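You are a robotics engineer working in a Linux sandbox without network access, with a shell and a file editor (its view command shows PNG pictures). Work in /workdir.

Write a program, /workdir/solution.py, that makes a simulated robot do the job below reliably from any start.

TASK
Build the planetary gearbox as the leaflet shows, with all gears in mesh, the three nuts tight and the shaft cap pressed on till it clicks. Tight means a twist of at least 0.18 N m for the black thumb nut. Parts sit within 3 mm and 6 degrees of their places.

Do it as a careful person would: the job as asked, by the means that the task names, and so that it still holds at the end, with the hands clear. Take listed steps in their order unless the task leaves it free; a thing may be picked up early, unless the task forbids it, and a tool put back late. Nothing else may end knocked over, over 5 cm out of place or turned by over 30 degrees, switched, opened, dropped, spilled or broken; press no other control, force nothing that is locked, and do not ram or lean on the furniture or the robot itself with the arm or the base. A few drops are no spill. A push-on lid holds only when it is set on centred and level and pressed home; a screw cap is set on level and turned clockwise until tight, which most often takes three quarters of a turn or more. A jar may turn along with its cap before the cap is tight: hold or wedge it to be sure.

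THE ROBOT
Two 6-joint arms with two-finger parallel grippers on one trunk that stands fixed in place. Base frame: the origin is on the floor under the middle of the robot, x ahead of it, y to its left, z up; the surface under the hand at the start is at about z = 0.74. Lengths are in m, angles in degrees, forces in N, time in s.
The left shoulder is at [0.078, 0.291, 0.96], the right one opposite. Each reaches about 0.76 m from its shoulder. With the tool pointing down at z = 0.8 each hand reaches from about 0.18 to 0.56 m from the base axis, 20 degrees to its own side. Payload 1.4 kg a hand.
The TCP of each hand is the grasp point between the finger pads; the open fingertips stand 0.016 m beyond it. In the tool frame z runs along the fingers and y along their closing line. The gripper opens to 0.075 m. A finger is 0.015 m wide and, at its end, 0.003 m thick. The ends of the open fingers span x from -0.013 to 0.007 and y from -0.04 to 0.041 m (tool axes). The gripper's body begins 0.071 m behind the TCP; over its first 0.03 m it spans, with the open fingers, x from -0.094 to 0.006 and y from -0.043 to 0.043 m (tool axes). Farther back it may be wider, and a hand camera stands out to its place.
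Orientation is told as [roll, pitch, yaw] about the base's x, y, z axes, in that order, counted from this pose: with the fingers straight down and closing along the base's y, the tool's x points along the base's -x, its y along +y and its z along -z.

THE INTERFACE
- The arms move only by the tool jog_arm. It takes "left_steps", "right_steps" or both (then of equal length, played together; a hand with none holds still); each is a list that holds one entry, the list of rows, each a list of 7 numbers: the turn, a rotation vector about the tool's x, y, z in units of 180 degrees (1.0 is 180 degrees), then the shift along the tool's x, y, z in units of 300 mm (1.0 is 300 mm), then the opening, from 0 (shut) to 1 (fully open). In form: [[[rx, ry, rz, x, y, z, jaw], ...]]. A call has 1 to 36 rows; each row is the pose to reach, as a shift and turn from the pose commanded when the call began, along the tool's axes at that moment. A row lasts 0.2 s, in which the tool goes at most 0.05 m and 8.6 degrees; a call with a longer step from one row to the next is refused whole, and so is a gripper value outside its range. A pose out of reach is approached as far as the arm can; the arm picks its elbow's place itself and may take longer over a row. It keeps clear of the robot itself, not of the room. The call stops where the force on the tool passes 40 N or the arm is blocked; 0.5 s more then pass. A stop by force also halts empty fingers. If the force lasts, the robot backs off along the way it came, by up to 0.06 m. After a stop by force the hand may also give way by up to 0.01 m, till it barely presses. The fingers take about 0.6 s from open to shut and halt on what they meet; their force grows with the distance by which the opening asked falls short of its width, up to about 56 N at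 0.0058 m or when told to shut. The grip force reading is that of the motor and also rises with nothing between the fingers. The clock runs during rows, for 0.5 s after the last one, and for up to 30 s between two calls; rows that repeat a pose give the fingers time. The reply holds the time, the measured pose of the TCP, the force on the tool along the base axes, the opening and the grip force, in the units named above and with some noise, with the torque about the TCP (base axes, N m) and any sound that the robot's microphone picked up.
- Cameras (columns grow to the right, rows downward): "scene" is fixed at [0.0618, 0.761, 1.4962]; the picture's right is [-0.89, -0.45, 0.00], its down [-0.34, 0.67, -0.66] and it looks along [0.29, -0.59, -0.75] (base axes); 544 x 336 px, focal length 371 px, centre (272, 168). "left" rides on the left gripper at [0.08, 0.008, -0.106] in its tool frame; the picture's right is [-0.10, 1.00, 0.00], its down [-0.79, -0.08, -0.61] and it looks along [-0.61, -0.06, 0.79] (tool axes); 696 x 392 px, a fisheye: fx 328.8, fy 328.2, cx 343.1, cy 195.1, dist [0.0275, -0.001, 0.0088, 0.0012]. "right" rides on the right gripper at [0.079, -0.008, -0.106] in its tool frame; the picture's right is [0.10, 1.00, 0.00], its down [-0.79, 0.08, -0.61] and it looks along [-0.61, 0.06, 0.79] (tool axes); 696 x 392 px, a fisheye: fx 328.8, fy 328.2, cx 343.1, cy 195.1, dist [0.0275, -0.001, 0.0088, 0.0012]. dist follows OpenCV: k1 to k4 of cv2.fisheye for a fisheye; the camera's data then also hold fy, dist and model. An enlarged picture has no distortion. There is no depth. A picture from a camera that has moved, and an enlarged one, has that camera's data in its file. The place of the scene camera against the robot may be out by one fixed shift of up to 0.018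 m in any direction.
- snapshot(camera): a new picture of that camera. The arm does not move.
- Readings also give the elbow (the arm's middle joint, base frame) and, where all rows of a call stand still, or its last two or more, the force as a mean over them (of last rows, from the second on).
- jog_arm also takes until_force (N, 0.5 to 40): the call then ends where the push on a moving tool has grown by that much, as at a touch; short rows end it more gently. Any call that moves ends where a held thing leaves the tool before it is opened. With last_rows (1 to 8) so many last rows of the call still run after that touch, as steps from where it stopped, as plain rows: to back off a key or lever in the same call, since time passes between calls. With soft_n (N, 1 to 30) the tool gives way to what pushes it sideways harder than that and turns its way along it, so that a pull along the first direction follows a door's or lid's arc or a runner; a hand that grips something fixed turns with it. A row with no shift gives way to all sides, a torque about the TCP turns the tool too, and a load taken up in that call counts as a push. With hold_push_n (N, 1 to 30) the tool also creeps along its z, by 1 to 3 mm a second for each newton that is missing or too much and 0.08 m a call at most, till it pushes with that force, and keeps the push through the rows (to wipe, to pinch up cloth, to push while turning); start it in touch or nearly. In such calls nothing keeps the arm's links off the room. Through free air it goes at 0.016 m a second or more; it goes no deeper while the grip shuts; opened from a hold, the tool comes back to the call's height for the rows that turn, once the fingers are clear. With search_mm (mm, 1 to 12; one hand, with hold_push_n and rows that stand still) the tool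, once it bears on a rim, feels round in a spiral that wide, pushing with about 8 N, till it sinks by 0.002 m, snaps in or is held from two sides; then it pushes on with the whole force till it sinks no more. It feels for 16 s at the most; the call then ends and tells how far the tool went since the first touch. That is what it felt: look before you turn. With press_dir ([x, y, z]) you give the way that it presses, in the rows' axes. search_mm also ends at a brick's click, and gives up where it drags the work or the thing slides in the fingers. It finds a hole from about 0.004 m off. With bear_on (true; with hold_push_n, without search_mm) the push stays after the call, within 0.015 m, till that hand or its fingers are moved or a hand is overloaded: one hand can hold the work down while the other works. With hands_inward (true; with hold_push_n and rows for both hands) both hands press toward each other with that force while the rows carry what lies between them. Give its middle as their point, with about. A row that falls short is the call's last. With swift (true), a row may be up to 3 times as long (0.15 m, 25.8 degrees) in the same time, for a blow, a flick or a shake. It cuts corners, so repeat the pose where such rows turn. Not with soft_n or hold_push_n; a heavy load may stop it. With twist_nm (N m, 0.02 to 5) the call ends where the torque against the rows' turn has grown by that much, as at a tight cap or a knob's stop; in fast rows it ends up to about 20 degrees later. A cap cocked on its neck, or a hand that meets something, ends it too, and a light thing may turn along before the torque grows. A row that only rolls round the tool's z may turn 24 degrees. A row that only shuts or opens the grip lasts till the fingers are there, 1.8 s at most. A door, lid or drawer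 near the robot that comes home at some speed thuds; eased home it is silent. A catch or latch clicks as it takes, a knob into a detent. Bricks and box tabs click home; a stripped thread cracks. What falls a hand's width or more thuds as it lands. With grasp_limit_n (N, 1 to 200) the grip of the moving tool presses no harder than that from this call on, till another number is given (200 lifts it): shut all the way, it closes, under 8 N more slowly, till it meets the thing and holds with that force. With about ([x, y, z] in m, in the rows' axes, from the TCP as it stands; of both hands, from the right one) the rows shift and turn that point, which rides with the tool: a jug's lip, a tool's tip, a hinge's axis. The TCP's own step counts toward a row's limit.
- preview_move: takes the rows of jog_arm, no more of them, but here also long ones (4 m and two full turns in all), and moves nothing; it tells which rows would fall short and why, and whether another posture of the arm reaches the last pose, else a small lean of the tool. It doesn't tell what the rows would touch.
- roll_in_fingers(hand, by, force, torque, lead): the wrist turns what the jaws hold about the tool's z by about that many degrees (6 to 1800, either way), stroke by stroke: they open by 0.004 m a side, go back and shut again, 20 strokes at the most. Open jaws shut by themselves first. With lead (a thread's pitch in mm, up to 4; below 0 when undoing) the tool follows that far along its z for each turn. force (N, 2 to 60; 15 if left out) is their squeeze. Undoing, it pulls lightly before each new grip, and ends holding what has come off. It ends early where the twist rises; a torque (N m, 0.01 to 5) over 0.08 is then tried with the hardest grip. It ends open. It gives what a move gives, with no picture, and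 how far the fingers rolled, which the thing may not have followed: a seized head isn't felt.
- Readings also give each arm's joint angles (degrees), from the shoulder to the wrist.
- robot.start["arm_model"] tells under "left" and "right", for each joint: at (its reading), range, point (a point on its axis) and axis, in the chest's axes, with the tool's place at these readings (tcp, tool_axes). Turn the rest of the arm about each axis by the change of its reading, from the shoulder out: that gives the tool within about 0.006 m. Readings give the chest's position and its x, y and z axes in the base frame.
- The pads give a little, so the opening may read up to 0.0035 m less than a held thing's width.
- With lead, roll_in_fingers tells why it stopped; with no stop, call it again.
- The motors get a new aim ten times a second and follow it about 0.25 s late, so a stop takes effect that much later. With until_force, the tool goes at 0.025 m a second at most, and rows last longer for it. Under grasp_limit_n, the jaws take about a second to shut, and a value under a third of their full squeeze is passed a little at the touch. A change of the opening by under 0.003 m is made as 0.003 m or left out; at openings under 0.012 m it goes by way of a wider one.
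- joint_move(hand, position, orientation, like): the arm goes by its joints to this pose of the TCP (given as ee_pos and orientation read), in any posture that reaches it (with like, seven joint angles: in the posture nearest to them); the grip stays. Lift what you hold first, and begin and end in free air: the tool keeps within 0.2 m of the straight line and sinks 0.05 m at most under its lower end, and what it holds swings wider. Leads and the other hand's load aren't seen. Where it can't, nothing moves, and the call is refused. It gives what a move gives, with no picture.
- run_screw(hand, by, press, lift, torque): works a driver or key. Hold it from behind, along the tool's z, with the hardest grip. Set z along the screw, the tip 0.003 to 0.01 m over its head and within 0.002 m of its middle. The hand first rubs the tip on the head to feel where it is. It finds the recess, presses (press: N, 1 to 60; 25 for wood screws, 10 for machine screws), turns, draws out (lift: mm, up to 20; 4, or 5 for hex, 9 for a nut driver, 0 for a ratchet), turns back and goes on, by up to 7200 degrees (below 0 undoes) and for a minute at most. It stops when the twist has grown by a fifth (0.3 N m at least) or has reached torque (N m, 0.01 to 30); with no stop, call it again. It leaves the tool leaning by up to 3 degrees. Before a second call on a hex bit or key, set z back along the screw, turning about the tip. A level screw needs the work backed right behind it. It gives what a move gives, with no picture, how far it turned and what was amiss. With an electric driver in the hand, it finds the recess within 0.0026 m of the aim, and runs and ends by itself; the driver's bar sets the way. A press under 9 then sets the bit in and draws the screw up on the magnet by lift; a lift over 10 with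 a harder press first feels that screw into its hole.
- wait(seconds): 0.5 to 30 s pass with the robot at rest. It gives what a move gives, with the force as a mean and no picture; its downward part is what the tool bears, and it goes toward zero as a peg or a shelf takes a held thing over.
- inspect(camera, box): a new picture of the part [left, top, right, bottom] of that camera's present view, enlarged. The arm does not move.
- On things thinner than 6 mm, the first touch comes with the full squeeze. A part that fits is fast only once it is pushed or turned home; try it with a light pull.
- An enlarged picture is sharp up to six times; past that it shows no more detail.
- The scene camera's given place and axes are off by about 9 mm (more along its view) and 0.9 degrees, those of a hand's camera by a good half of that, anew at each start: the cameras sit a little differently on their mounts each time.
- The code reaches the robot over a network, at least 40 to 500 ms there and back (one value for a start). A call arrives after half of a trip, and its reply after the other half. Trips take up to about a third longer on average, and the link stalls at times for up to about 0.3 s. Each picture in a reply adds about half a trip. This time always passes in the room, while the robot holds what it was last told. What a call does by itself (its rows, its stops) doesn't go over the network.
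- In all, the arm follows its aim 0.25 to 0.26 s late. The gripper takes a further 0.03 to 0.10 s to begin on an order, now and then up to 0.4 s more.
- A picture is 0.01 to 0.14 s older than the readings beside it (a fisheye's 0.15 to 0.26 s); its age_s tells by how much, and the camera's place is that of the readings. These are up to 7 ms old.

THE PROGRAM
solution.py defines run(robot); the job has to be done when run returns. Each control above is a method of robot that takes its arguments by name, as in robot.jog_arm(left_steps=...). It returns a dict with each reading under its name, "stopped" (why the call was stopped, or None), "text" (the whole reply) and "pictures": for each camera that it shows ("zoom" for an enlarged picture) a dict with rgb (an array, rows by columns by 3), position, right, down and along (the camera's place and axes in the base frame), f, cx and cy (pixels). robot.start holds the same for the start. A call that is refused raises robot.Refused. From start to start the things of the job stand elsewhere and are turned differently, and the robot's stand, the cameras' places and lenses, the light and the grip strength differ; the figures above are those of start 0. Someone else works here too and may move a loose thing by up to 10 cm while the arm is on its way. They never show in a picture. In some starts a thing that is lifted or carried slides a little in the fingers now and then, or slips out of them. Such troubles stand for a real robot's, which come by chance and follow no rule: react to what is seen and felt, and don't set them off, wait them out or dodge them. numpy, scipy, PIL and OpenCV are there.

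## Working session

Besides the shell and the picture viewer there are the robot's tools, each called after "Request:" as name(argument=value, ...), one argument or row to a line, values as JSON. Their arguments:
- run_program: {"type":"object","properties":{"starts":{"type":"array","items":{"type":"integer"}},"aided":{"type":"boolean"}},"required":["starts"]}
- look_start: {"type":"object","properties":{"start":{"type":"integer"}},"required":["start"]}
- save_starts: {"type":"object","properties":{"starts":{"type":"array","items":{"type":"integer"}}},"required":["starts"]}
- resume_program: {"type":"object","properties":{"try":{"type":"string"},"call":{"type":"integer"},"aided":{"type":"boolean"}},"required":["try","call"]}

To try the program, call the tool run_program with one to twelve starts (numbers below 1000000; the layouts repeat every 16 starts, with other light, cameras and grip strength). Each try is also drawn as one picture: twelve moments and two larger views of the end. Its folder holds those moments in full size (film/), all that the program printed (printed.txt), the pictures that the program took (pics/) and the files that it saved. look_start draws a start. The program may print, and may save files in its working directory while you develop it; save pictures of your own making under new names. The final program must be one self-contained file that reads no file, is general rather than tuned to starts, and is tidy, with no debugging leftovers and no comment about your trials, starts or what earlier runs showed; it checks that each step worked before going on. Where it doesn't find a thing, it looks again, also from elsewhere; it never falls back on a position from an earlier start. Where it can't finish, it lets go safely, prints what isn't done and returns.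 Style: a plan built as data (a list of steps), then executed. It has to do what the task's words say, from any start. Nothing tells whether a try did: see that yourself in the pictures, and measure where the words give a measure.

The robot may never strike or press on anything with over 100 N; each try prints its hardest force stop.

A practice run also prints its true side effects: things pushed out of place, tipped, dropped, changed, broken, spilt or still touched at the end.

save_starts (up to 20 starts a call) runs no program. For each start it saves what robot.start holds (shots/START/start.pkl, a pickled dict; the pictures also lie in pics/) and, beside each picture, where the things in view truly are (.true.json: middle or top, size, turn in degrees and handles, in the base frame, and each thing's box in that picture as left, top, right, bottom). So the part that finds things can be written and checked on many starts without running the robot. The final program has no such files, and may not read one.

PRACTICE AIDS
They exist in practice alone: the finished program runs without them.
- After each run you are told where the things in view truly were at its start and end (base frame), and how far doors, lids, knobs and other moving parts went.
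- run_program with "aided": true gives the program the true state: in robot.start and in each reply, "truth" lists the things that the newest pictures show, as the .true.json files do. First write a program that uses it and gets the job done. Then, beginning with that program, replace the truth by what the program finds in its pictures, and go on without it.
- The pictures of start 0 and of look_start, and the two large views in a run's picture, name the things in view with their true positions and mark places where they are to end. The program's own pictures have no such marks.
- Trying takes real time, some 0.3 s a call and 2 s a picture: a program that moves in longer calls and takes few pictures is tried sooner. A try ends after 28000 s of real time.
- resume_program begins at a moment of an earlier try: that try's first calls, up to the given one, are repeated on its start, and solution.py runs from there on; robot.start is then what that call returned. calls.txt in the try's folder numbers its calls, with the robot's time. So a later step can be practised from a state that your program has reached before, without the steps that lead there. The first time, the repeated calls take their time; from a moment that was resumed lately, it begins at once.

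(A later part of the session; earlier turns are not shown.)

```bash
cd /workdir; wc -l src/*.py z_main.py; cat z_main.py; cat cfg.py; cat src/g_spots.py src/h_scene.py
```

```text
   83 src/a_geom.py
  149 src/b_shape.py
   69 src/c_parts.py
  189 src/d_fit.py
   87 src/e_hand.py
  308 src/f_arm.py
   85 src/g_spots.py
  245 src/h_scene.py
  113 src/i_ways.py
  305 src/j_work.py
   96 src/k_fasten.py
   56 src/m_plan.py
   22 z_main.py
 1807 total
ATTEMPTS = 8


def perform(shop, name, move, *details):
    """Does one step, setting things right and trying again after a trouble. Returns whether it is done."""
    for attempt in range(ATTEMPTS):
        try:
            if attempt:
                shop.recover()
            move(shop, *details)
            return True
        except (Trouble, shop.left.robot.Refused) as trouble:
            print(f"{name}: {trouble}")
    return False


def run(robot):
    shop, steps = Fitter(robot, KIT), list(PLAN)
    while steps and perform(shop, *steps[0]):
        steps.pop(0)
    shop.leave()
    print("not done: " + ", ".join(step[0] for step in steps) if steps else "the gearbox is built")
attempts=8
# ------------------------------------------------------------------ spotting things in wide pictures

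TABLE = 740.0
HUES = {"red": (-25, 12), "orange": (9, 31), "yellow": (33, 66), "blue": (180, 225)}
CELL = 1.5
GROUND = np.stack(np.meshgrid(np.arange(170, 860, CELL), np.arange(-620, 760, CELL), [TABLE + 10], indexing="ij"), -1)[:, :, 0]


def disc(radius):
    return cv2.getStructuringElement(cv2.MORPH_ELLIPSE, (2 * int(radius) + 1,) * 2)


def outlines(mask):
    return cv2.findContours(mask, cv2.RETR_EXTERNAL, cv2.CHAIN_APPROX_SIMPLE)[0]


def backdrop(channel):
    """A channel of an overview without the small things in it."""
    small = cv2.resize(channel, None, fx=CELL / 4, fy=CELL / 4, interpolation=cv2.INTER_AREA)
    return cv2.resize(cv2.medianBlur(small.astype(np.uint8), 15), channel.shape[::-1])


def colour_masks(rgb, valid):
    """Which pixels of an overview have each of the kit's colours. Black is told twice: darker than all, or than the shade."""
    rgb = np.asarray(rgb, np.float32)
    hue, saturation, value = cv2.split(cv2.cvtColor(rgb, cv2.COLOR_RGB2HSV))
    palest, level = rgb.min(2), np.percentile(value[valid], 80)
    black = (value < 0.38 * level) & (saturation < 0.6)
    return [*((name, (wrap(hue - (low + high) / 2) ** 2 < (high - low) ** 2 / 4) & (value > 0.2 * level)
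               & (saturation > (0.45 if name == "blue" else 0.68))) for name, (low, high) in HUES.items()),
            ("white", (palest > 1.2 * backdrop(palest) + 3) & (saturation < 0.42) & (value > 0.6 * level)),
            ("black", black), ("black", black & (value < 0.6 * backdrop(value)))]


def has_its_colour(view, shape, at):
    """Whether a view shows the colour of a shape just inside its edges."""
    outline = Outline(view, shape, at)
    columns, rows = np.clip(view.project(apply(at, outline.points - outline.away)), 0, np.array(view.rgb.shape[1::-1]) - 1).astype(int).T
    hue, saturation, value = cv2.cvtColor(np.median(view.rgb[rows, columns], axis=0)[None, None], cv2.COLOR_RGB2HSV).ravel()
    value /= np.percentile(view.rgb.max(2), 80)
    dlog("colour", shape.colour, "%.0f %.2f %.2f" % (hue, saturation, value))
    if shape.colour in HUES:
        low, high = HUES[shape.colour]
        return saturation > 0.35 and abs(wrap(hue - (low + high) / 2)) < (high - low) / 2 + 8
    return value < 0.6 if shape.colour == "black" else value > 0.6 and saturation < 0.47


class Overview:
    """A fisheye picture laid out on the table, as if seen from straight above."""

    def __init__(self, arm):
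        wide = arm.overview()
        pixels = arm.pixels(GROUND).astype(np.float32)
        self.camera = arm.camera()
        self.rgb = cv2.remap(wide, pixels, None, cv2.INTER_LINEAR, borderMode=cv2.BORDER_REPLICATE)
        coarse, eye = GROUND[::4, ::4], self.camera[:3, 3]
        hidden = np.any([block.hides(apply(inverse(at), coarse.reshape(-1, 3)), apply(inverse(at), eye))
                         for block, at in hand_blocks(arm.at(), arm.gap)], 0).reshape(coarse.shape[:2])
        hidden = cv2.resize(cv2.dilate(hidden.astype(np.uint8), disc(2)), GROUND.shape[1::-1]) > 0
        self.valid = (~hidden & (norm(GROUND - eye) < 620) & (pixels > 2).all(2) & (pixels < np.array(wide.shape[1::-1]) - 3).all(2)
                      & (norm(pixels - (arm.lens["cx"], arm.lens["cy"])) < 0.5 * wide.shape[1]))

    def plan(self):
        """The same as a view from very far above."""
        height, (row, column) = 1e4, np.array(GROUND.shape[:2]) // 2
        return View(self.rgb, height / CELL, column, row, pose(GROUND[row, column] + height * UP, [[0, 1, 0], [1, 0, 0], [0, 0, -1]]))

    def spots(self):
        """Patches in the kit's colours on plain ground: colour, width (mm) and place in the camera's frame."""
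        masks = colour_masks(self.rgb, self.valid)
        coloured = cv2.dilate(np.any([mask for colour, mask in masks if colour in HUES], 0).astype(np.uint8), disc(1)) > 0
        found = []
        for colour, mask in masks:
            mask = cv2.morphologyEx((mask & self.valid).astype(np.uint8), cv2.MORPH_CLOSE, disc(4 if colour == "black" else 2))
            cv2.drawContours(mask, outlines(mask), -1, 1, cv2.FILLED)
            for outline in outlines(cv2.morphologyEx(mask, cv2.MORPH_OPEN, disc(5 if colour == "black" else 1))):
                (column, row), radius = cv2.minEnclosingCircle(outline)
                fill = cv2.contourArea(cv2.convexHull(outline)) / (np.pi * radius ** 2)
                if not 9 < 2 * radius * CELL < 220 or fill < (0.3 if colour in HUES or radius * CELL > 18 else 0.45):
                    continue
                rim = np.clip(polar(radius + 4, np.arange(0, 360, 6)) + (row, column), 0, np.array(mask.shape) - 1)
                rim = tuple(rim.astype(int).T)
                if self.valid[rim].mean() > 0.5 and (radius * CELL > 55 or coloured[rim][self.valid[rim]].mean() < 0.3):
                    found.append((colour, 2 * radius * CELL, apply(inverse(self.camera), GROUND[int(row), int(column)])))
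        return found
# ------------------------------------------------------------------ finding the parts and keeping track of them

TRAY_FIT, GOOD_FIT, SURE_FIT = 0.4, 0.5, 0.67
SAFE = TABLE + 150
SIZE_ERROR = 0.12
UNKNOWN_PLACE = [8, 8, 2.5, 0.2, 0.2, 60]  # sigmas of shift and turn
PUSHED = [8, 8, 0.5, 0.1, 0.1, 10]
HOME_SPOTS = {"left": (400, 400), "right": (400, -200)}
SEARCH_SPOTS = [(440, 110), (540, -180), (520, 420), (370, -280), (360, 480), (260, 420), (260, 140), (260, -100), (260, -330),
                (380, -50), (640, -220), (580, 200), (360, 270), (480, -420), (600, -30), (460, 600)]
CALIBRATION_VIEWS = [(-70, 0, -10), (-30, 15, 15), (30, -15, 15), (70, 0, -10)]  # turn, bank, least tilt


class Scene:
    """The two arms, the parts that have been found, and those that are still missing."""

    def __init__(self, robot, kinds):
        self.belief = Belief()
        self.left, self.right = self.arms = [Arm(robot, side, self.belief) for side in ("left", "right")]
        self.bodies, self.missing = [], [Body(self.belief, kind) for kind in kinds]
        self.base = next(body for body in self.missing if body.kind == "base")
        self.sizes = {kind: self.belief.add([SIZE_ERROR])[0] for kind in SHAPES}
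        self.trays, self.snags, self.working = [], [], None

    def things(self, but=None):
        """All that may be in a hand's way."""
        return [thing for thing in (*self.bodies, *self.trays, *self.snags) if thing is not but]

    def use(self, arm):
        """Gets the other arm out of the way."""
        if arm is not self.working:
            self.park(self.right if arm is self.left else self.left)
            self.working = arm
        return arm

    def park(self, arm):
        self.travel(arm, pose((270, 440 * arm.sign, TABLE + 225), attitude(30 * arm.sign, 0)))

    def travel(self, arm, end, **options):
        """Goes up to a safe level, across, and down to a pose."""
        if arm.move(arm.overhead(arm.at(), SAFE), arm.overhead(end, SAFE), end, stride=30 if arm.load else 42, **options)["stopped"]:
            raise Trouble("the arm was stopped on its way")
        arm.take_bearings()

    def vantage(self, arm, point, distance, turn=0.0, bank=0.0, least_tilt=-10):
        """A pose at a safe height from which the camera sees a point clear of the fingers."""
        for tilt, farther in itertools.product(range(least_tilt, 50, 5), (0, 40, 80)):
            axes = attitude(arm.bearing(point) + turn, tilt, bank)
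            tool = pose(point - axes @ ((distance + farther) * np.array([-0.33, 0, 0.944]) + arm.mount[:3, 3]), axes)
            if tool[2, 3] >= SAFE and arm.ease(tool) > 3:
                return tool
        return None

    def in_the_way(self, arm, body):
        """All that may hide a body from an arm's camera."""
        here = body.at()[:2, 3]
        others = [(other.shape, other.at()) for other in (*self.bodies, *self.trays) if other is not body]
        return [(shape, at) for shape, at in others if norm(at[:2, 3] - here) < shape.radius + body.shape.radius + 60] \
            + hand_blocks(arm.at(), arm.gap)

    def apparent(self, arm, body):
        """A body's pose as a camera sees it: one that looks a little too small seems farther off."""
        at = body.at()
        ray = apply(at, UP * body.shape.height / 2) - arm.camera()[:3, 3]
        return shifted(at, ray * self.belief.mean[self.sizes[body.kind]] / body.shape.radius)

    def sight(self, arm, view, body):
        """Fits a body in a view. Returns the fit and a function that takes it into the belief."""
        view.camera, expected = arm.camera(), self.apparent(arm, body)
        slopes = self.belief.slopes(lambda: inverse(arm.camera()) @ self.apparent(arm, body),
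                                    [*arm.slots(), *arm.mount_error, *body.slots(), self.sizes[body.kind]])
        ray = apply(inverse(expected), view.camera[:3, 3])
        before = slopes @ self.belief.spread @ slopes.T + spread_of(0.12, 0.05 + 4 / body.shape.radius)
        before[:3, :3] += np.outer(ray, ray) * (0.07 / body.shape.radius) ** 2
        fit = best_fit(view, body.shape, expected, before, self.in_the_way(arm, body))
        return fit, lambda: self.belief.absorb(slopes, before, difference(fit.at, expected), fit.spread)

    def observe(self, arm, view, body):
        """Whether a body is seen about where it is believed to be; if so, the belief is sharpened."""
        fit, take = self.sight(arm, view, body)
        if fit.score >= GOOD_FIT:
            take()
        return fit.score >= GOOD_FIT

    def track(self, arm, view, body, drift, swings=()):
        """Like observe, for a body that may have moved by about drift since it was last seen, or by one of some swings."""
        fit, take = self.sight(arm, view, body)
        if fit.score < SURE_FIT:
            start = kept = body.anchor, self.belief.spread.copy()
            self.belief.loosen(body.slot, drift)
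            for swing, doubt in [(pose(), 0.0), *((swing, 0.08) for swing in swings)]:
                if fit.score < SURE_FIT:
                    body.anchor = swing @ start[0]
                    moved, take_moved = self.sight(arm, view, body)
                    if moved.score > max(fit.score + 0.05, GOOD_FIT) + doubt:
                        fit, take, kept = moved, take_moved, (body.anchor, self.belief.spread)
            body.anchor, self.belief.spread = kept
        if fit.score >= GOOD_FIT:
            take()
        return fit.score >= GOOD_FIT

    def lose(self, body):
        self.bodies.remove(body)
        self.missing.append(body)

    def view_of(self, arm, body, extra=15):
        return arm.look(apply(body.at(), UP * body.shape.height / 3), max(body.shape.radius, body.shape.height / 2) + extra)

    def visit(self, arm, body, drift, distance=260, turn=0.0):
        """Goes to look at a body. Returns whether it was seen."""
        tool = self.vantage(arm, apply(body.at(), UP * body.shape.height / 3), distance, turn)
        if tool is not None:
            self.travel(self.use(arm), tool, rest=2)
        return tool is not None and self.track(arm, self.view_of(arm, body, 30), body, drift)

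    def locate(self, body, drift):
        """Looks for a body about where it should be, from several sides; if that fails, it counts as missing."""
        arms = sorted(self.arms, key=lambda arm: norm(arm.shoulder - body.at()[:3, 3]) - 150 * (arm is self.working))
        if not any(self.visit(arm, body, drift, 240, turn) for arm in arms for turn in (0, 60, -60)):
            self.lose(body)
        return body in self.bodies

    def find_fingers(self, arm, spot):
        """Learns how the camera sits from the open fingertips, which stay put in pictures of changing ground."""
        slopes = self.belief.slopes(lambda: inverse(arm.camera()) @ arm.at(), arm.mount_error)
        before = slopes @ self.belief.spread @ slopes.T + spread_of((0.5, 0.3, 0.5), 0.8)
        tips, pictures = Fingertips(arm.gap), []
        for turns in ((40, -40, 0), (70, -70), (20, -20)):
            for tool in [self.vantage(arm, np.r_[spot, TABLE], 350, turn) for turn in turns]:
                if tool is not None:
                    self.travel(arm, tool, rest=2)
                    view = arm.look(apply(arm.at(), (0, 0, 8)), 52)
                    pictures.append(view.rgb)
            view = View(np.median(pictures, axis=0), view.f, *view.centre, arm.camera())
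            fit = max((refine(view, tips, at, arm.at(), before, reach=2.5)
                       for at in search(view, tips, arm.at(), 20, keep=6, depth=18)), key=lambda fit: fit.score)
            dlog("tips", arm.side, fit.score, difference(fit.at, arm.at()), overlay(view, tips, fit.at, (), "0000 tips " + arm.side))
            if fit.score >= SURE_FIT:
                break
        if fit.score < GOOD_FIT:
            raise Trouble("the fingertips aren't seen")
        self.belief.absorb(slopes, before, difference(fit.at, arm.at()), fit.spread)

    def find_tray(self, arm, spot):
        """Looks for the rim of a tray round a spot."""
        self.travel(arm, self.vantage(arm, np.r_[spot, TABLE], 400), rest=2)
        tray = Body(self.belief, "tray")
        guesses = [upright((*at[:2, 3], TABLE), yaw_of(at))
                   for at in search(Overview(arm).plan(), tray.shape, upright((*spot, TABLE)), 160, np.arange(-90, 90, 1.5))]
        tray.anchor = guesses[0]
        view, spread = self.view_of(arm, tray, 0), spread_of((4, 4, 0.5), (0.05, 0.05, 0.7))
        fit = max((refine(view, tray.shape, at, at, spread, self.in_the_way(arm, tray), 3) for at in guesses), key=lambda fit: fit.score)
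        dlog("tray", fit.score, fit.at[:3, 3], yaw_of(fit.at), overlay(view, tray.shape, fit.at, (), "0000 tray " + arm.side))
        if fit.score > TRAY_FIT:
            tray.anchor = fit.at
            self.trays.append(tray)

    def calibrate(self, arm, point):
        """Learns an arm's errors by looking at the largest part near a point from all sides."""
        near = [body for body in self.bodies if norm(body.at()[:2, 3] - point) < 230]
        for body in sorted(near, key=lambda body: norm(body.at()[:2, 3] - point) - 5 * body.shape.radius)[:1]:
            for turn, bank, tilt in CALIBRATION_VIEWS:
                tool = self.vantage(arm, body.at()[:3, 3], 290, turn, bank, tilt)
                if tool is not None:
                    self.travel(arm, tool, rest=2)
                    view = self.view_of(arm, body, 60)
                    for other in [body, *sorted(set(near) - {body}, key=lambda other: -other.shape.radius)]:
                        if view.inside(view.project(other.at()[:3, 3]), 50):
                            self.observe(arm, view, other)

    def discover(self, arm, spot, kinds=SHAPES, turn=0.0):
        """Looks down on a spot of the table and takes in the missing parts round it."""
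        spot = np.r_[spot, TABLE]
        tool = self.vantage(arm, spot, 350, turn - 0.7 * arm.bearing(spot), least_tilt=10 if spot[0] > 300 else -5)
        if tool is None:
            return
        self.travel(self.use(arm), tool, rest=2)
        for colour, width, seen in sorted(Overview(arm).spots(), key=lambda found: -found[1]):
            point, eye = apply(arm.camera(), seen), arm.camera()[:3, 3]
            wanted = {body.kind: body for body in self.missing if body.kind in kinds and body.shape.colour == colour
                      and body.shape.radius < width < 2.2 * body.shape.radius + body.shape.height + 8}
            known = "base" not in wanted and any(self.shows_at(body, colour, point, eye) for body in self.bodies)
            if wanted and not known and norm(point - spot) < 240:
                self.identify(arm, point, list(wanted.values()))

    @staticmethod
    def shows_at(body, colour, point, eye):
        """Whether a known body accounts for a patch of colour."""
        ray = (eye - point) / (eye - point)[2]
        heights = body.at()[2, 3] + np.linspace(0, body.shape.height, 5) - point[2]
        miss = norm((point + np.outer(heights, ray) - body.at()[:3, 3])[:, :2]).min()
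        return miss < (0.5 * body.shape.radius + 12 if colour == body.shape.colour else body.shape.radius)

    def identify(self, arm, point, wanted):
        """Looks closer at a patch of colour and takes it for the wanted part that fits it best, if any does."""
        view = arm.look(point, max(body.shape.radius + body.shape.height / 3 for body in wanted) + 25)
        trials = []
        for body in wanted:
            middle = view.on_level(view.project(point), TABLE + 2 + min(body.shape.height / 2, 0.3 * body.shape.radius + 12))
            body.attach(None, upright((*middle[:2], TABLE + 2.5), yaw_of(body.at())), UNKNOWN_PLACE)
            trials.append((*self.sight(arm, view, body), body))
        for fit, _, body in sorted(trials, key=lambda trial: -trial[0].score):
            if (fit.score >= GOOD_FIT + 0.05 and fit.count > 0.55 * len(Outline(view, body.shape, fit.at).points)
                    and has_its_colour(view, body.shape, fit.at)):
                body.attach(None, upright((*fit.at[:2, 3], TABLE + 2.5), yaw_of(fit.at)), [20, 20, 2.5, 0.2, 0.2, 5])
                if self.observe(arm, view, body):
                    self.missing.remove(body)
                    self.bodies.append(body)
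                    body.met = True
                return

    def arm_for(self, point):
        return min(self.arms, key=lambda arm: norm(arm.shoulder[:2] - point[:2]))

    def look_for(self, kinds, turn=0.0):
        """Searches the table for the missing parts of some kinds, first where they were last."""
        lasts = [body.at()[:2, 3] for body in self.missing if body.kind in kinds and body.met]
        for spot in [*lasts, *sorted(SEARCH_SPOTS, key=lambda spot: norm(lasts[0] - spot) if lasts else 0)]:
            if any(body.kind in kinds for body in self.missing):
                self.discover(self.arm_for(spot), spot, kinds, turn)

    def loose(self, kind):
        return [body for body in self.bodies if body.kind == kind and body.seat is None]

    def find(self, kind):
        """Makes sure that a loose part of a kind is known, searching from one side after another."""
        for turn in (0, 50, -50):
            if not self.loose(kind):
                self.look_for([kind], turn)
        if not self.loose(kind):
            raise Trouble(f"a {kind} isn't to be found")

    def survey(self):
        """Learns both arms' errors and finds the whole kit."""
        for arm in (self.right, self.left):
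            self.use(arm).set_opening(JAW)
            spot = HOME_SPOTS[arm.side]
            self.find_fingers(arm, spot)
            self.discover(arm, spot, set(SHAPES) - {"base"})
            self.calibrate(arm, spot)
            self.find_tray(arm, spot)
        self.find("base")
        for arm in self.arms:
            self.visit(arm, self.base, PUSHED, 300)
        self.look_for(SHAPES)
```

```bash
cd /workdir; cat src/j_work.py
```

```text
# ------------------------------------------------------------------ taking parts and putting them in their seats

IN_HAND = [0.5, 0.5, 0.4, 0.7, 0.7, 1.5]
SLID = [3, 3, 3, 5, 5, 5]
PIVOTS = [turned(pose(), (0, angle, 0), NIP) for angle in (14, -14, 28, -28)]  # of a part about the fingers' closing line
SEATED = [0.3, 0.3, 0.25, 0.15, 0.15, 0.3]
UNSEATED = [0.5, 0.5, 6, 3, 3, 10]
TURNING = ("red carrier", "yellow carrier", "planet", "sun", "crank", "nut", "cap")
HOST_PLAY = {"red carrier": 15, "yellow carrier": 15, "sun": 3}  # by how much it may have turned between two looks
HOPS = [(0, 0), (0, 0), (-1.5, 0), (1.5, 0), (0, 1.5), (0, -1.5), (0, 0), (-3, 0), (3, 0)]  # where a hole is missed
ANY_YAW = range(0, 360, 15)
SLOW = 12.0
AWKWARD = 3.5  # the cost of a way from which a detour is considered


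class Workshop(Scene):
    """The moves that the building is made of."""

    def __init__(self, robot, kinds):
        super().__init__(robot, kinds)
        self.seated, self.vacant = [], []

    def rise(self, arm, level=SAFE):
        if arm.at()[2, 3] < level - 2:
            arm.move(arm.overhead(arm.at(), level), stride=SLOW, rest=2)
            arm.take_bearings()

    def grasp(self, arm, body, grip):
        """Looks at a part from just above, goes down and shuts the fingers on it."""
        self.use(arm).opening = grip.opening
        planned, clear = body.at(), UP * (body.shape.height - grip.tips + 12)
        self.travel(arm, shifted(planned @ grip.hold, clear + 12 * UP), rest=2)
        if not self.track(arm, self.view_of(arm, body, 25), body, PUSHED):
            self.locate(body, PUSHED)
            raise Trouble(f"the {body.kind} isn't seen where it was")
        tool = body.at() @ grip.hold
        if norm(difference(tool, planned @ grip.hold)) > 14 or headroom(tool, grip.opening, Room(self.things()).points, 0.0) > 2.5:
            raise Trouble(f"the {body.kind} doesn't lie as it did")
        arm.move(shifted(tool, clear), tool, stride=8, rest=2, until_force=30)
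        if arm.at()[2, 3] > tool[2, 3] + 5:
            self.note_snags(arm)
            raise Trouble(f"the fingers met something beside the {body.kind}")
        arm.set_opening(0)
        if not arm.holds(grip.width):
            self.belief.loosen(body.slot, PUSHED)
            if arm.gap > grip.width:
                self.note_snags(arm)
            raise Trouble(f"the grip on the {body.kind} missed")

    def note_snags(self, arm):
        """Keeps later grips away from where the fingertips stand."""
        for along, side in itertools.product((-4, 5), (-1, 1)):
            snag = Body(self.belief, "snag")
            snag.anchor = upright(apply(arm.at(), (along, side * (arm.gap / 2 + 1), 16)) - snag.shape.height * UP)
            self.snags.append(snag)

    def take(self, way):
        self.grasp(way.arm, way.body, way.grip)
        if way.body.parent is None and way.body is not self.base:
            self.vacant.append((way.body.at(), way.body.shape.radius))
        way.body.gripped(way.arm, apply(way.grip.hold, NIP), IN_HAND)
        way.arm.load, way.arm.grip = way.body, way.grip

    def carry(self, arm, to):
        """Takes the held part up over all things, and across until it hangs over a pose."""
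        over_all, hold = TABLE + SHAFT_TOP + 10 + 0.25 * arm.load.shape.radius, arm.grip.hold
        self.rise(arm, over_all + hold[2, 3])
        self.travel(arm, arm.overhead(to @ hold, over_all + hold[2, 3]), rest=2)

    def let_go(self, arm, host, at, sigmas):
        body, arm.load = arm.load, None
        arm.set_opening(arm.grip.width + OPEN_TO_LEAVE)
        body.attach(host, at, sigmas)
        self.rise(arm)

    def spare_seats(self, body):
        """The places on the table where parts have lain that are free and have room for this one."""
        others = [other for other in self.bodies if other is not body]
        return [Seat(None, home[:3, 3], ANY_YAW if radius > body.shape.radius + 5 else [yaw_of(home)], home[2, 3])
                for home, radius in self.vacant if radius >= body.shape.radius
                and not any(norm(other.at()[:2, 3] - home[:2, 3]) < min(radius, other.shape.radius) + 15 for other in others)]

    def put_aside(self, arm, seats):
        """Sets the held part down on the table, which levels it, in the easiest of some places."""
        body, grip = arm.load, arm.grip
        room = Room(self.things(but=body))
        rated = [(*room.landing(arm, grip.hold, grip.width, seat), seat) for seat in seats]
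        cost, yaw, _, seat = min(rated, key=lambda entry: entry[0], default=(np.inf, 0, 0, None))
        if cost == np.inf:
            raise Trouble(f"there is no place to put the {body.kind} down")
        self.carry(arm, seat.at(yaw))
        arm.move(seat.at(yaw, 10 + 0.4 * body.shape.radius) @ grip.hold, stride=20)
        arm.move(seat.at(yaw, -1) @ grip.hold, stride=3, rest=2, until_force=20)
        self.let_go(arm, None, seat.at(yaw), [3, 3, 1, 0.2, 0.2, 5])

    def free_spot(self, wish):
        """The place nearest to a wish where the base has bare table all round it, or None."""
        self.travel(self.use(self.left), self.vantage(self.left, wish, 350), rest=2)
        overview = Overview(self.left)
        hues = cv2.medianBlur(overview.rgb, 9) + 1.0
        hues /= hues.sum(2, keepdims=True)
        from_base = norm(GROUND[..., :2] - self.base.at()[:2, 3])
        around = overview.valid & (np.abs(from_base - 92) < 6)
        if not around.any():
            return None
        bare = (overview.valid & (norm(hues - np.median(hues[around], axis=0)) < 0.04)) | (from_base < 88)
        room = CELL * cv2.distanceTransform(bare.astype(np.uint8), cv2.DIST_L2, 5)
        best = np.unravel_index((norm(GROUND - wish) + 6 * np.maximum(92 - room, 0)).argmin(), room.shape)
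        return GROUND[best] if room[best] > 80 else None

    def stand_base(self):
        """Sets the base down near the arms, turned so that its posts are least in the left hand's way."""
        at = self.base.at()
        wish = np.array([max(min(body.at()[0, 3] for body in self.bodies) + 35, 330), at[1, 3], TABLE])
        spot = self.free_spot(wish) if at[0, 3] > wish[0] + 25 else None
        place = at[:3, 3] if spot is None else np.r_[spot[:2], at[2, 3]]
        turn = wrap(self.left.bearing(place) + 30 - yaw_of(at), 60)
        if norm(place - at[:3, 3]) < 15 and abs(turn) < 10:
            return
        way, = ways_to([Seat(None, place, [yaw_of(at) + turn], place[2])], self.arms, self.things(), [self.base])
        if way.cost == np.inf:
            raise Trouble("the base is out of reach")
        self.take(way)
        arm, end = way.arm, way.seat.at(way.yaw) @ way.grip.hold
        arm.move(shifted(arm.at(), 14 * UP), stride=5)
        arm.move(shifted(end, 12 * UP), stride=SLOW, swing=4)
        arm.move(end, stride=3, rest=2)
        at = self.base.at()
        self.let_go(arm, None, upright(np.r_[at[:2, 3], place[2]], yaw_of(at)), [4, 4, 1, 0.15, 0.15, 3])
        if not self.locate(self.base, PUSHED):
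            raise Trouble("the base didn't get where it was to go")

    def watch(self, arm, seat, body, swings=()):
        """Takes one picture of the gearbox, which may have been swung round, and a part. Returns whether the part was seen."""
        self.belief.loosen(self.base.slot, [0.3, 0.3, 0, 0, 0, 0.2])
        middle = 0.65 * apply(body.at(), UP * body.shape.height / 3) + 0.35 * apply(self.base.at(), 40 * UP)
        view = arm.look(middle, 80)
        if not self.track(arm, view, self.base, PUSHED, swings):
            raise Trouble("the gearbox isn't seen where it was")
        if seat.host is not self.base:
            self.belief.loosen(seat.host.slot, [0.05, 0.05, 0, 0, 0, 1])
            self.track(arm, view, seat.host, [0, 0, 0, 0, 0, HOST_PLAY[seat.host.kind]])
        return self.track(arm, view, body, *((SLID, PIVOTS) if body is arm.load else (UNSEATED,)))

    def line_up(self, arm, seat, yaw, above):
        """Brings the held part to a height over its seat, looking and correcting until it is there. Returns its yaw."""
        body = arm.load
        for attempt in range(5):
            if not self.watch(arm, seat, body):
                raise Trouble(f"the {body.kind} isn't seen in the hand")
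            if lean_of(arm.grip.hold @ body.local()) > 11:
                raise Trouble(f"the {body.kind} has tipped in the fingers")
            yaw = seat.meshed(yaw)
            miss = difference(body.at(), seat.at(yaw, above))
            dlog("miss", miss)
            if norm(miss[:2]) < 0.9 + 0.25 * attempt and -2.5 < miss[2] < 4.5 and norm(miss[3:]) < 2 + 0.5 * attempt:
                return yaw
            if attempt:
                arm.take_bearings(0.7)
            goal = seat.at(yaw, above) @ inverse(body.local())
            arm.move(shifted(goal, UP * max(miss[2], 0)), goal, stride=SLOW, rest=3)
        raise Trouble(f"the {body.kind} can't be lined up with its seat")

    def insert(self, arm, seat):
        """Carries the held part over its seat and slides it on as far as the hand can follow. Returns its yaw."""
        body = arm.load
        cost, yaw, above = Room(self.things(but=body)).landing(arm, inverse(body.local()), arm.grip.width, seat)
        if cost == np.inf:
            raise Trouble(f"the {body.kind} can't be brought to its seat as it is held")

        def tool(height, turn=0.0):
            return seat.at(yaw + turn, height) @ inverse(body.local())

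        def lower(height, *stations, **options):
            """Whether the part gets down to a height."""
            arm.move(*stations, rest=2, until_force=28, **options)
            dlog("lower", height, difference(body.at(), seat.at(yaw, height)))
            return difference(body.at(), seat.at(yaw, height))[2] + 0.3 * arm.force[2] < 4.2

        self.carry(arm, seat.at(yaw))
        if seat.rim:
            yaw = self.line_up(arm, seat, yaw, seat.rim + 5)
        entered = max(above, seat.depth() - 8)
        for ahead, aside in HOPS:
            yaw = self.line_up(arm, seat, yaw, seat.depth() + 5)
            hop = spin(UP * angles_of(arm.at())[0]) @ (ahead, aside, 0)
            if lower(entered, shifted(tool(seat.depth() + 3), hop), shifted(tool(entered - 1), hop), stride=2.5):
                break
            arm.move(shifted(arm.aim(), UP * (seat.depth() + 7 - entered)), stride=5, rest=2)
            arm.take_bearings()
        else:
            raise Trouble(f"the {body.kind} doesn't slide on")
        if entered > above + 1:
            self.belief.loosen(body.slot, [1, 1, 0.5, 0.5, 0.5, 0.5])
            self.watch(arm, seat, body)
            yaw = seat.meshed(yaw)
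            dlog("entered", difference(body.at(), seat.at(yaw, entered)))
            if not lower(above, tool(above), stride=5) and body.kind in TURNING:
                lower(above, *(tool(above + 2, turn) for turn in (-6, 6, -12, 12, 0)), tool(above), swing=3)
        return yaw

    def sits(self, arm, seat, body, yaw):
        """Whether a part that was let go is down in its seat; in doubt, most of three looks decide."""
        votes = []
        for tool in (arm.aim(), *(self.vantage(arm, seat.at(0)[:3, 3], 240, turn) for turn in (60, -60))):
            if tool is None:
                continue
            if norm(difference(tool, arm.aim())) > 1:
                self.travel(arm, tool, rest=2)
            body.attach(seat.host, seat.at(yaw), np.add(SEATED, [0, 0, 0, 0, 0, 4 * (body.kind in TURNING)]))
            if self.watch(arm, seat, body):
                miss = difference(body.at(), seat.at(yaw_of(body.local())))
                dlog("sits", body.kind, miss)
                votes.append(norm(miss[:2]) < 2.5 and -4 < miss[2] < 2.2 and norm(miss[3:5]) < 6)
            if sum(votes) > len(votes) / 2:
                return True
        if not votes:
            self.locate(body, UNSEATED)
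        return False

    def detour(self, body, direct):
        """A way to a spare place from which a part gets to its seat more easily than it does now, or None."""
        def to_go(way, at):
            return min(way.cost, 20 + norm(at[:2, 3] - direct.seat.at(0)[:2, 3]) / 25)

        others, least, best = self.things(but=body), to_go(direct, body.at()) - 1.5, None
        for way in ways_to(self.spare_seats(body), self.arms, self.things(), [body]):
            if 0.3 * way.cost < least:
                there = Body(Belief(), body.kind)
                there.anchor = way.seat.at(way.yaw)
                cost = 0.3 * way.cost + to_go(*ways_to([direct.seat], self.arms, [*others, there], [there]), there.at())
                if cost < least:
                    least, best = cost, way
        return best

    def way_for(self, kind, seats):
        """The way to the hardest of some seats, after moving a part to a better place if that helps."""
        for detours_left in (2, 1, 0):
            loose = [body for body in self.loose(kind) if body.parent] or self.loose(kind)
            way = max(ways_to(seats, self.arms, self.things(), loose), key=lambda way: way.cost)
            body = way.body or min(loose, key=lambda body: norm(body.at()[:2, 3] - self.base.at()[:2, 3]))
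            detour = self.detour(body, way) if way.cost > AWKWARD and detours_left else None
            dlog("WAY", way.arm and (way.arm.side, way.grip.tilt, way.grip.opening), "cost %.1f" % way.cost, detour and ("DETOUR", detour.arm.side, detour.grip.tilt, detour.seat.place, detour.cost))
            if detour is None:
                break
            self.take(detour)
            self.put_aside(detour.arm, [detour.seat._replace(yaws=[detour.yaw])])
        if way.cost == np.inf:
            self.snags.clear()
            self.locate(body, PUSHED)
            raise Trouble(f"there is no way to bring the {kind} to its seat")
        return way

    def fit(self, kind, seats_of):
        """Takes a part of a kind and puts it into one of its seats that is still free."""
        self.find(kind)
        host = seats_of(self)[0].host
        if host is not self.base:
            self.visit(self.working, host, [0, 0, 0, 0, 0, 15])
        taken = [body.at()[:3, 3] for body in self.seated if body.kind == kind]
        way = self.way_for(kind, [seat for seat in seats_of(self) if all(norm(place - seat.at(0)[:3, 3]) > 9 for place in taken)])
        arm, body, seat = way.arm, way.body, way.seat
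        self.take(way)
        for listener in self.arms:
            listener.heard.clear()
        yaw = self.insert(arm, seat)
        self.let_go(arm, seat.host, seat.at(yaw), SEATED)
        if not self.sits(arm, seat, body, yaw):
            raise Trouble(f"the {kind} doesn't sit in its seat")
        body.attach(seat.host, seat.at(yaw_of(body.local())), SEATED)
        self.seated.append(body)
        body.seat = seat
        if kind not in TURNING:
            self.base.shape = self.base.shape.joined(body.shape, upright(seat.place))
            self.bodies.remove(body)

    def recover(self):
        """After a trouble: gets the hands empty and up, makes sure of the gearbox, and looks for what has gone astray."""
        arm = self.working
        arm.mishaps.append(arm.at())
        if arm.load and not arm.holds(arm.grip.width):
            body, arm.load = arm.load, None
            body.attach(None, upright((*body.at()[:2, 3], TABLE), yaw_of(body.at())), UNKNOWN_PLACE)
            self.lose(body)
        if arm.load:
            self.put_aside(arm, self.spare_seats(arm.load))
        if arm.opening == 0:
            arm.set_opening(arm.gap + OPEN_TO_LEAVE)
        self.rise(arm)
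        if self.base in self.missing or not self.locate(self.base, PUSHED):
            self.find("base")
        self.look_for({body.kind for body in self.missing if body.met})

    def leave(self):
        """Puts down what is held and takes the hands clear."""
        arm = self.working
        try:
            if arm.load and arm.holds(arm.grip.width):
                self.put_aside(arm, self.spare_seats(arm.load))
        except Trouble as trouble:
            print(trouble)
        arm.load = None
        arm.set_opening(arm.gap + OPEN_TO_LEAVE)
        self.rise(arm)
        self.park(arm)
```

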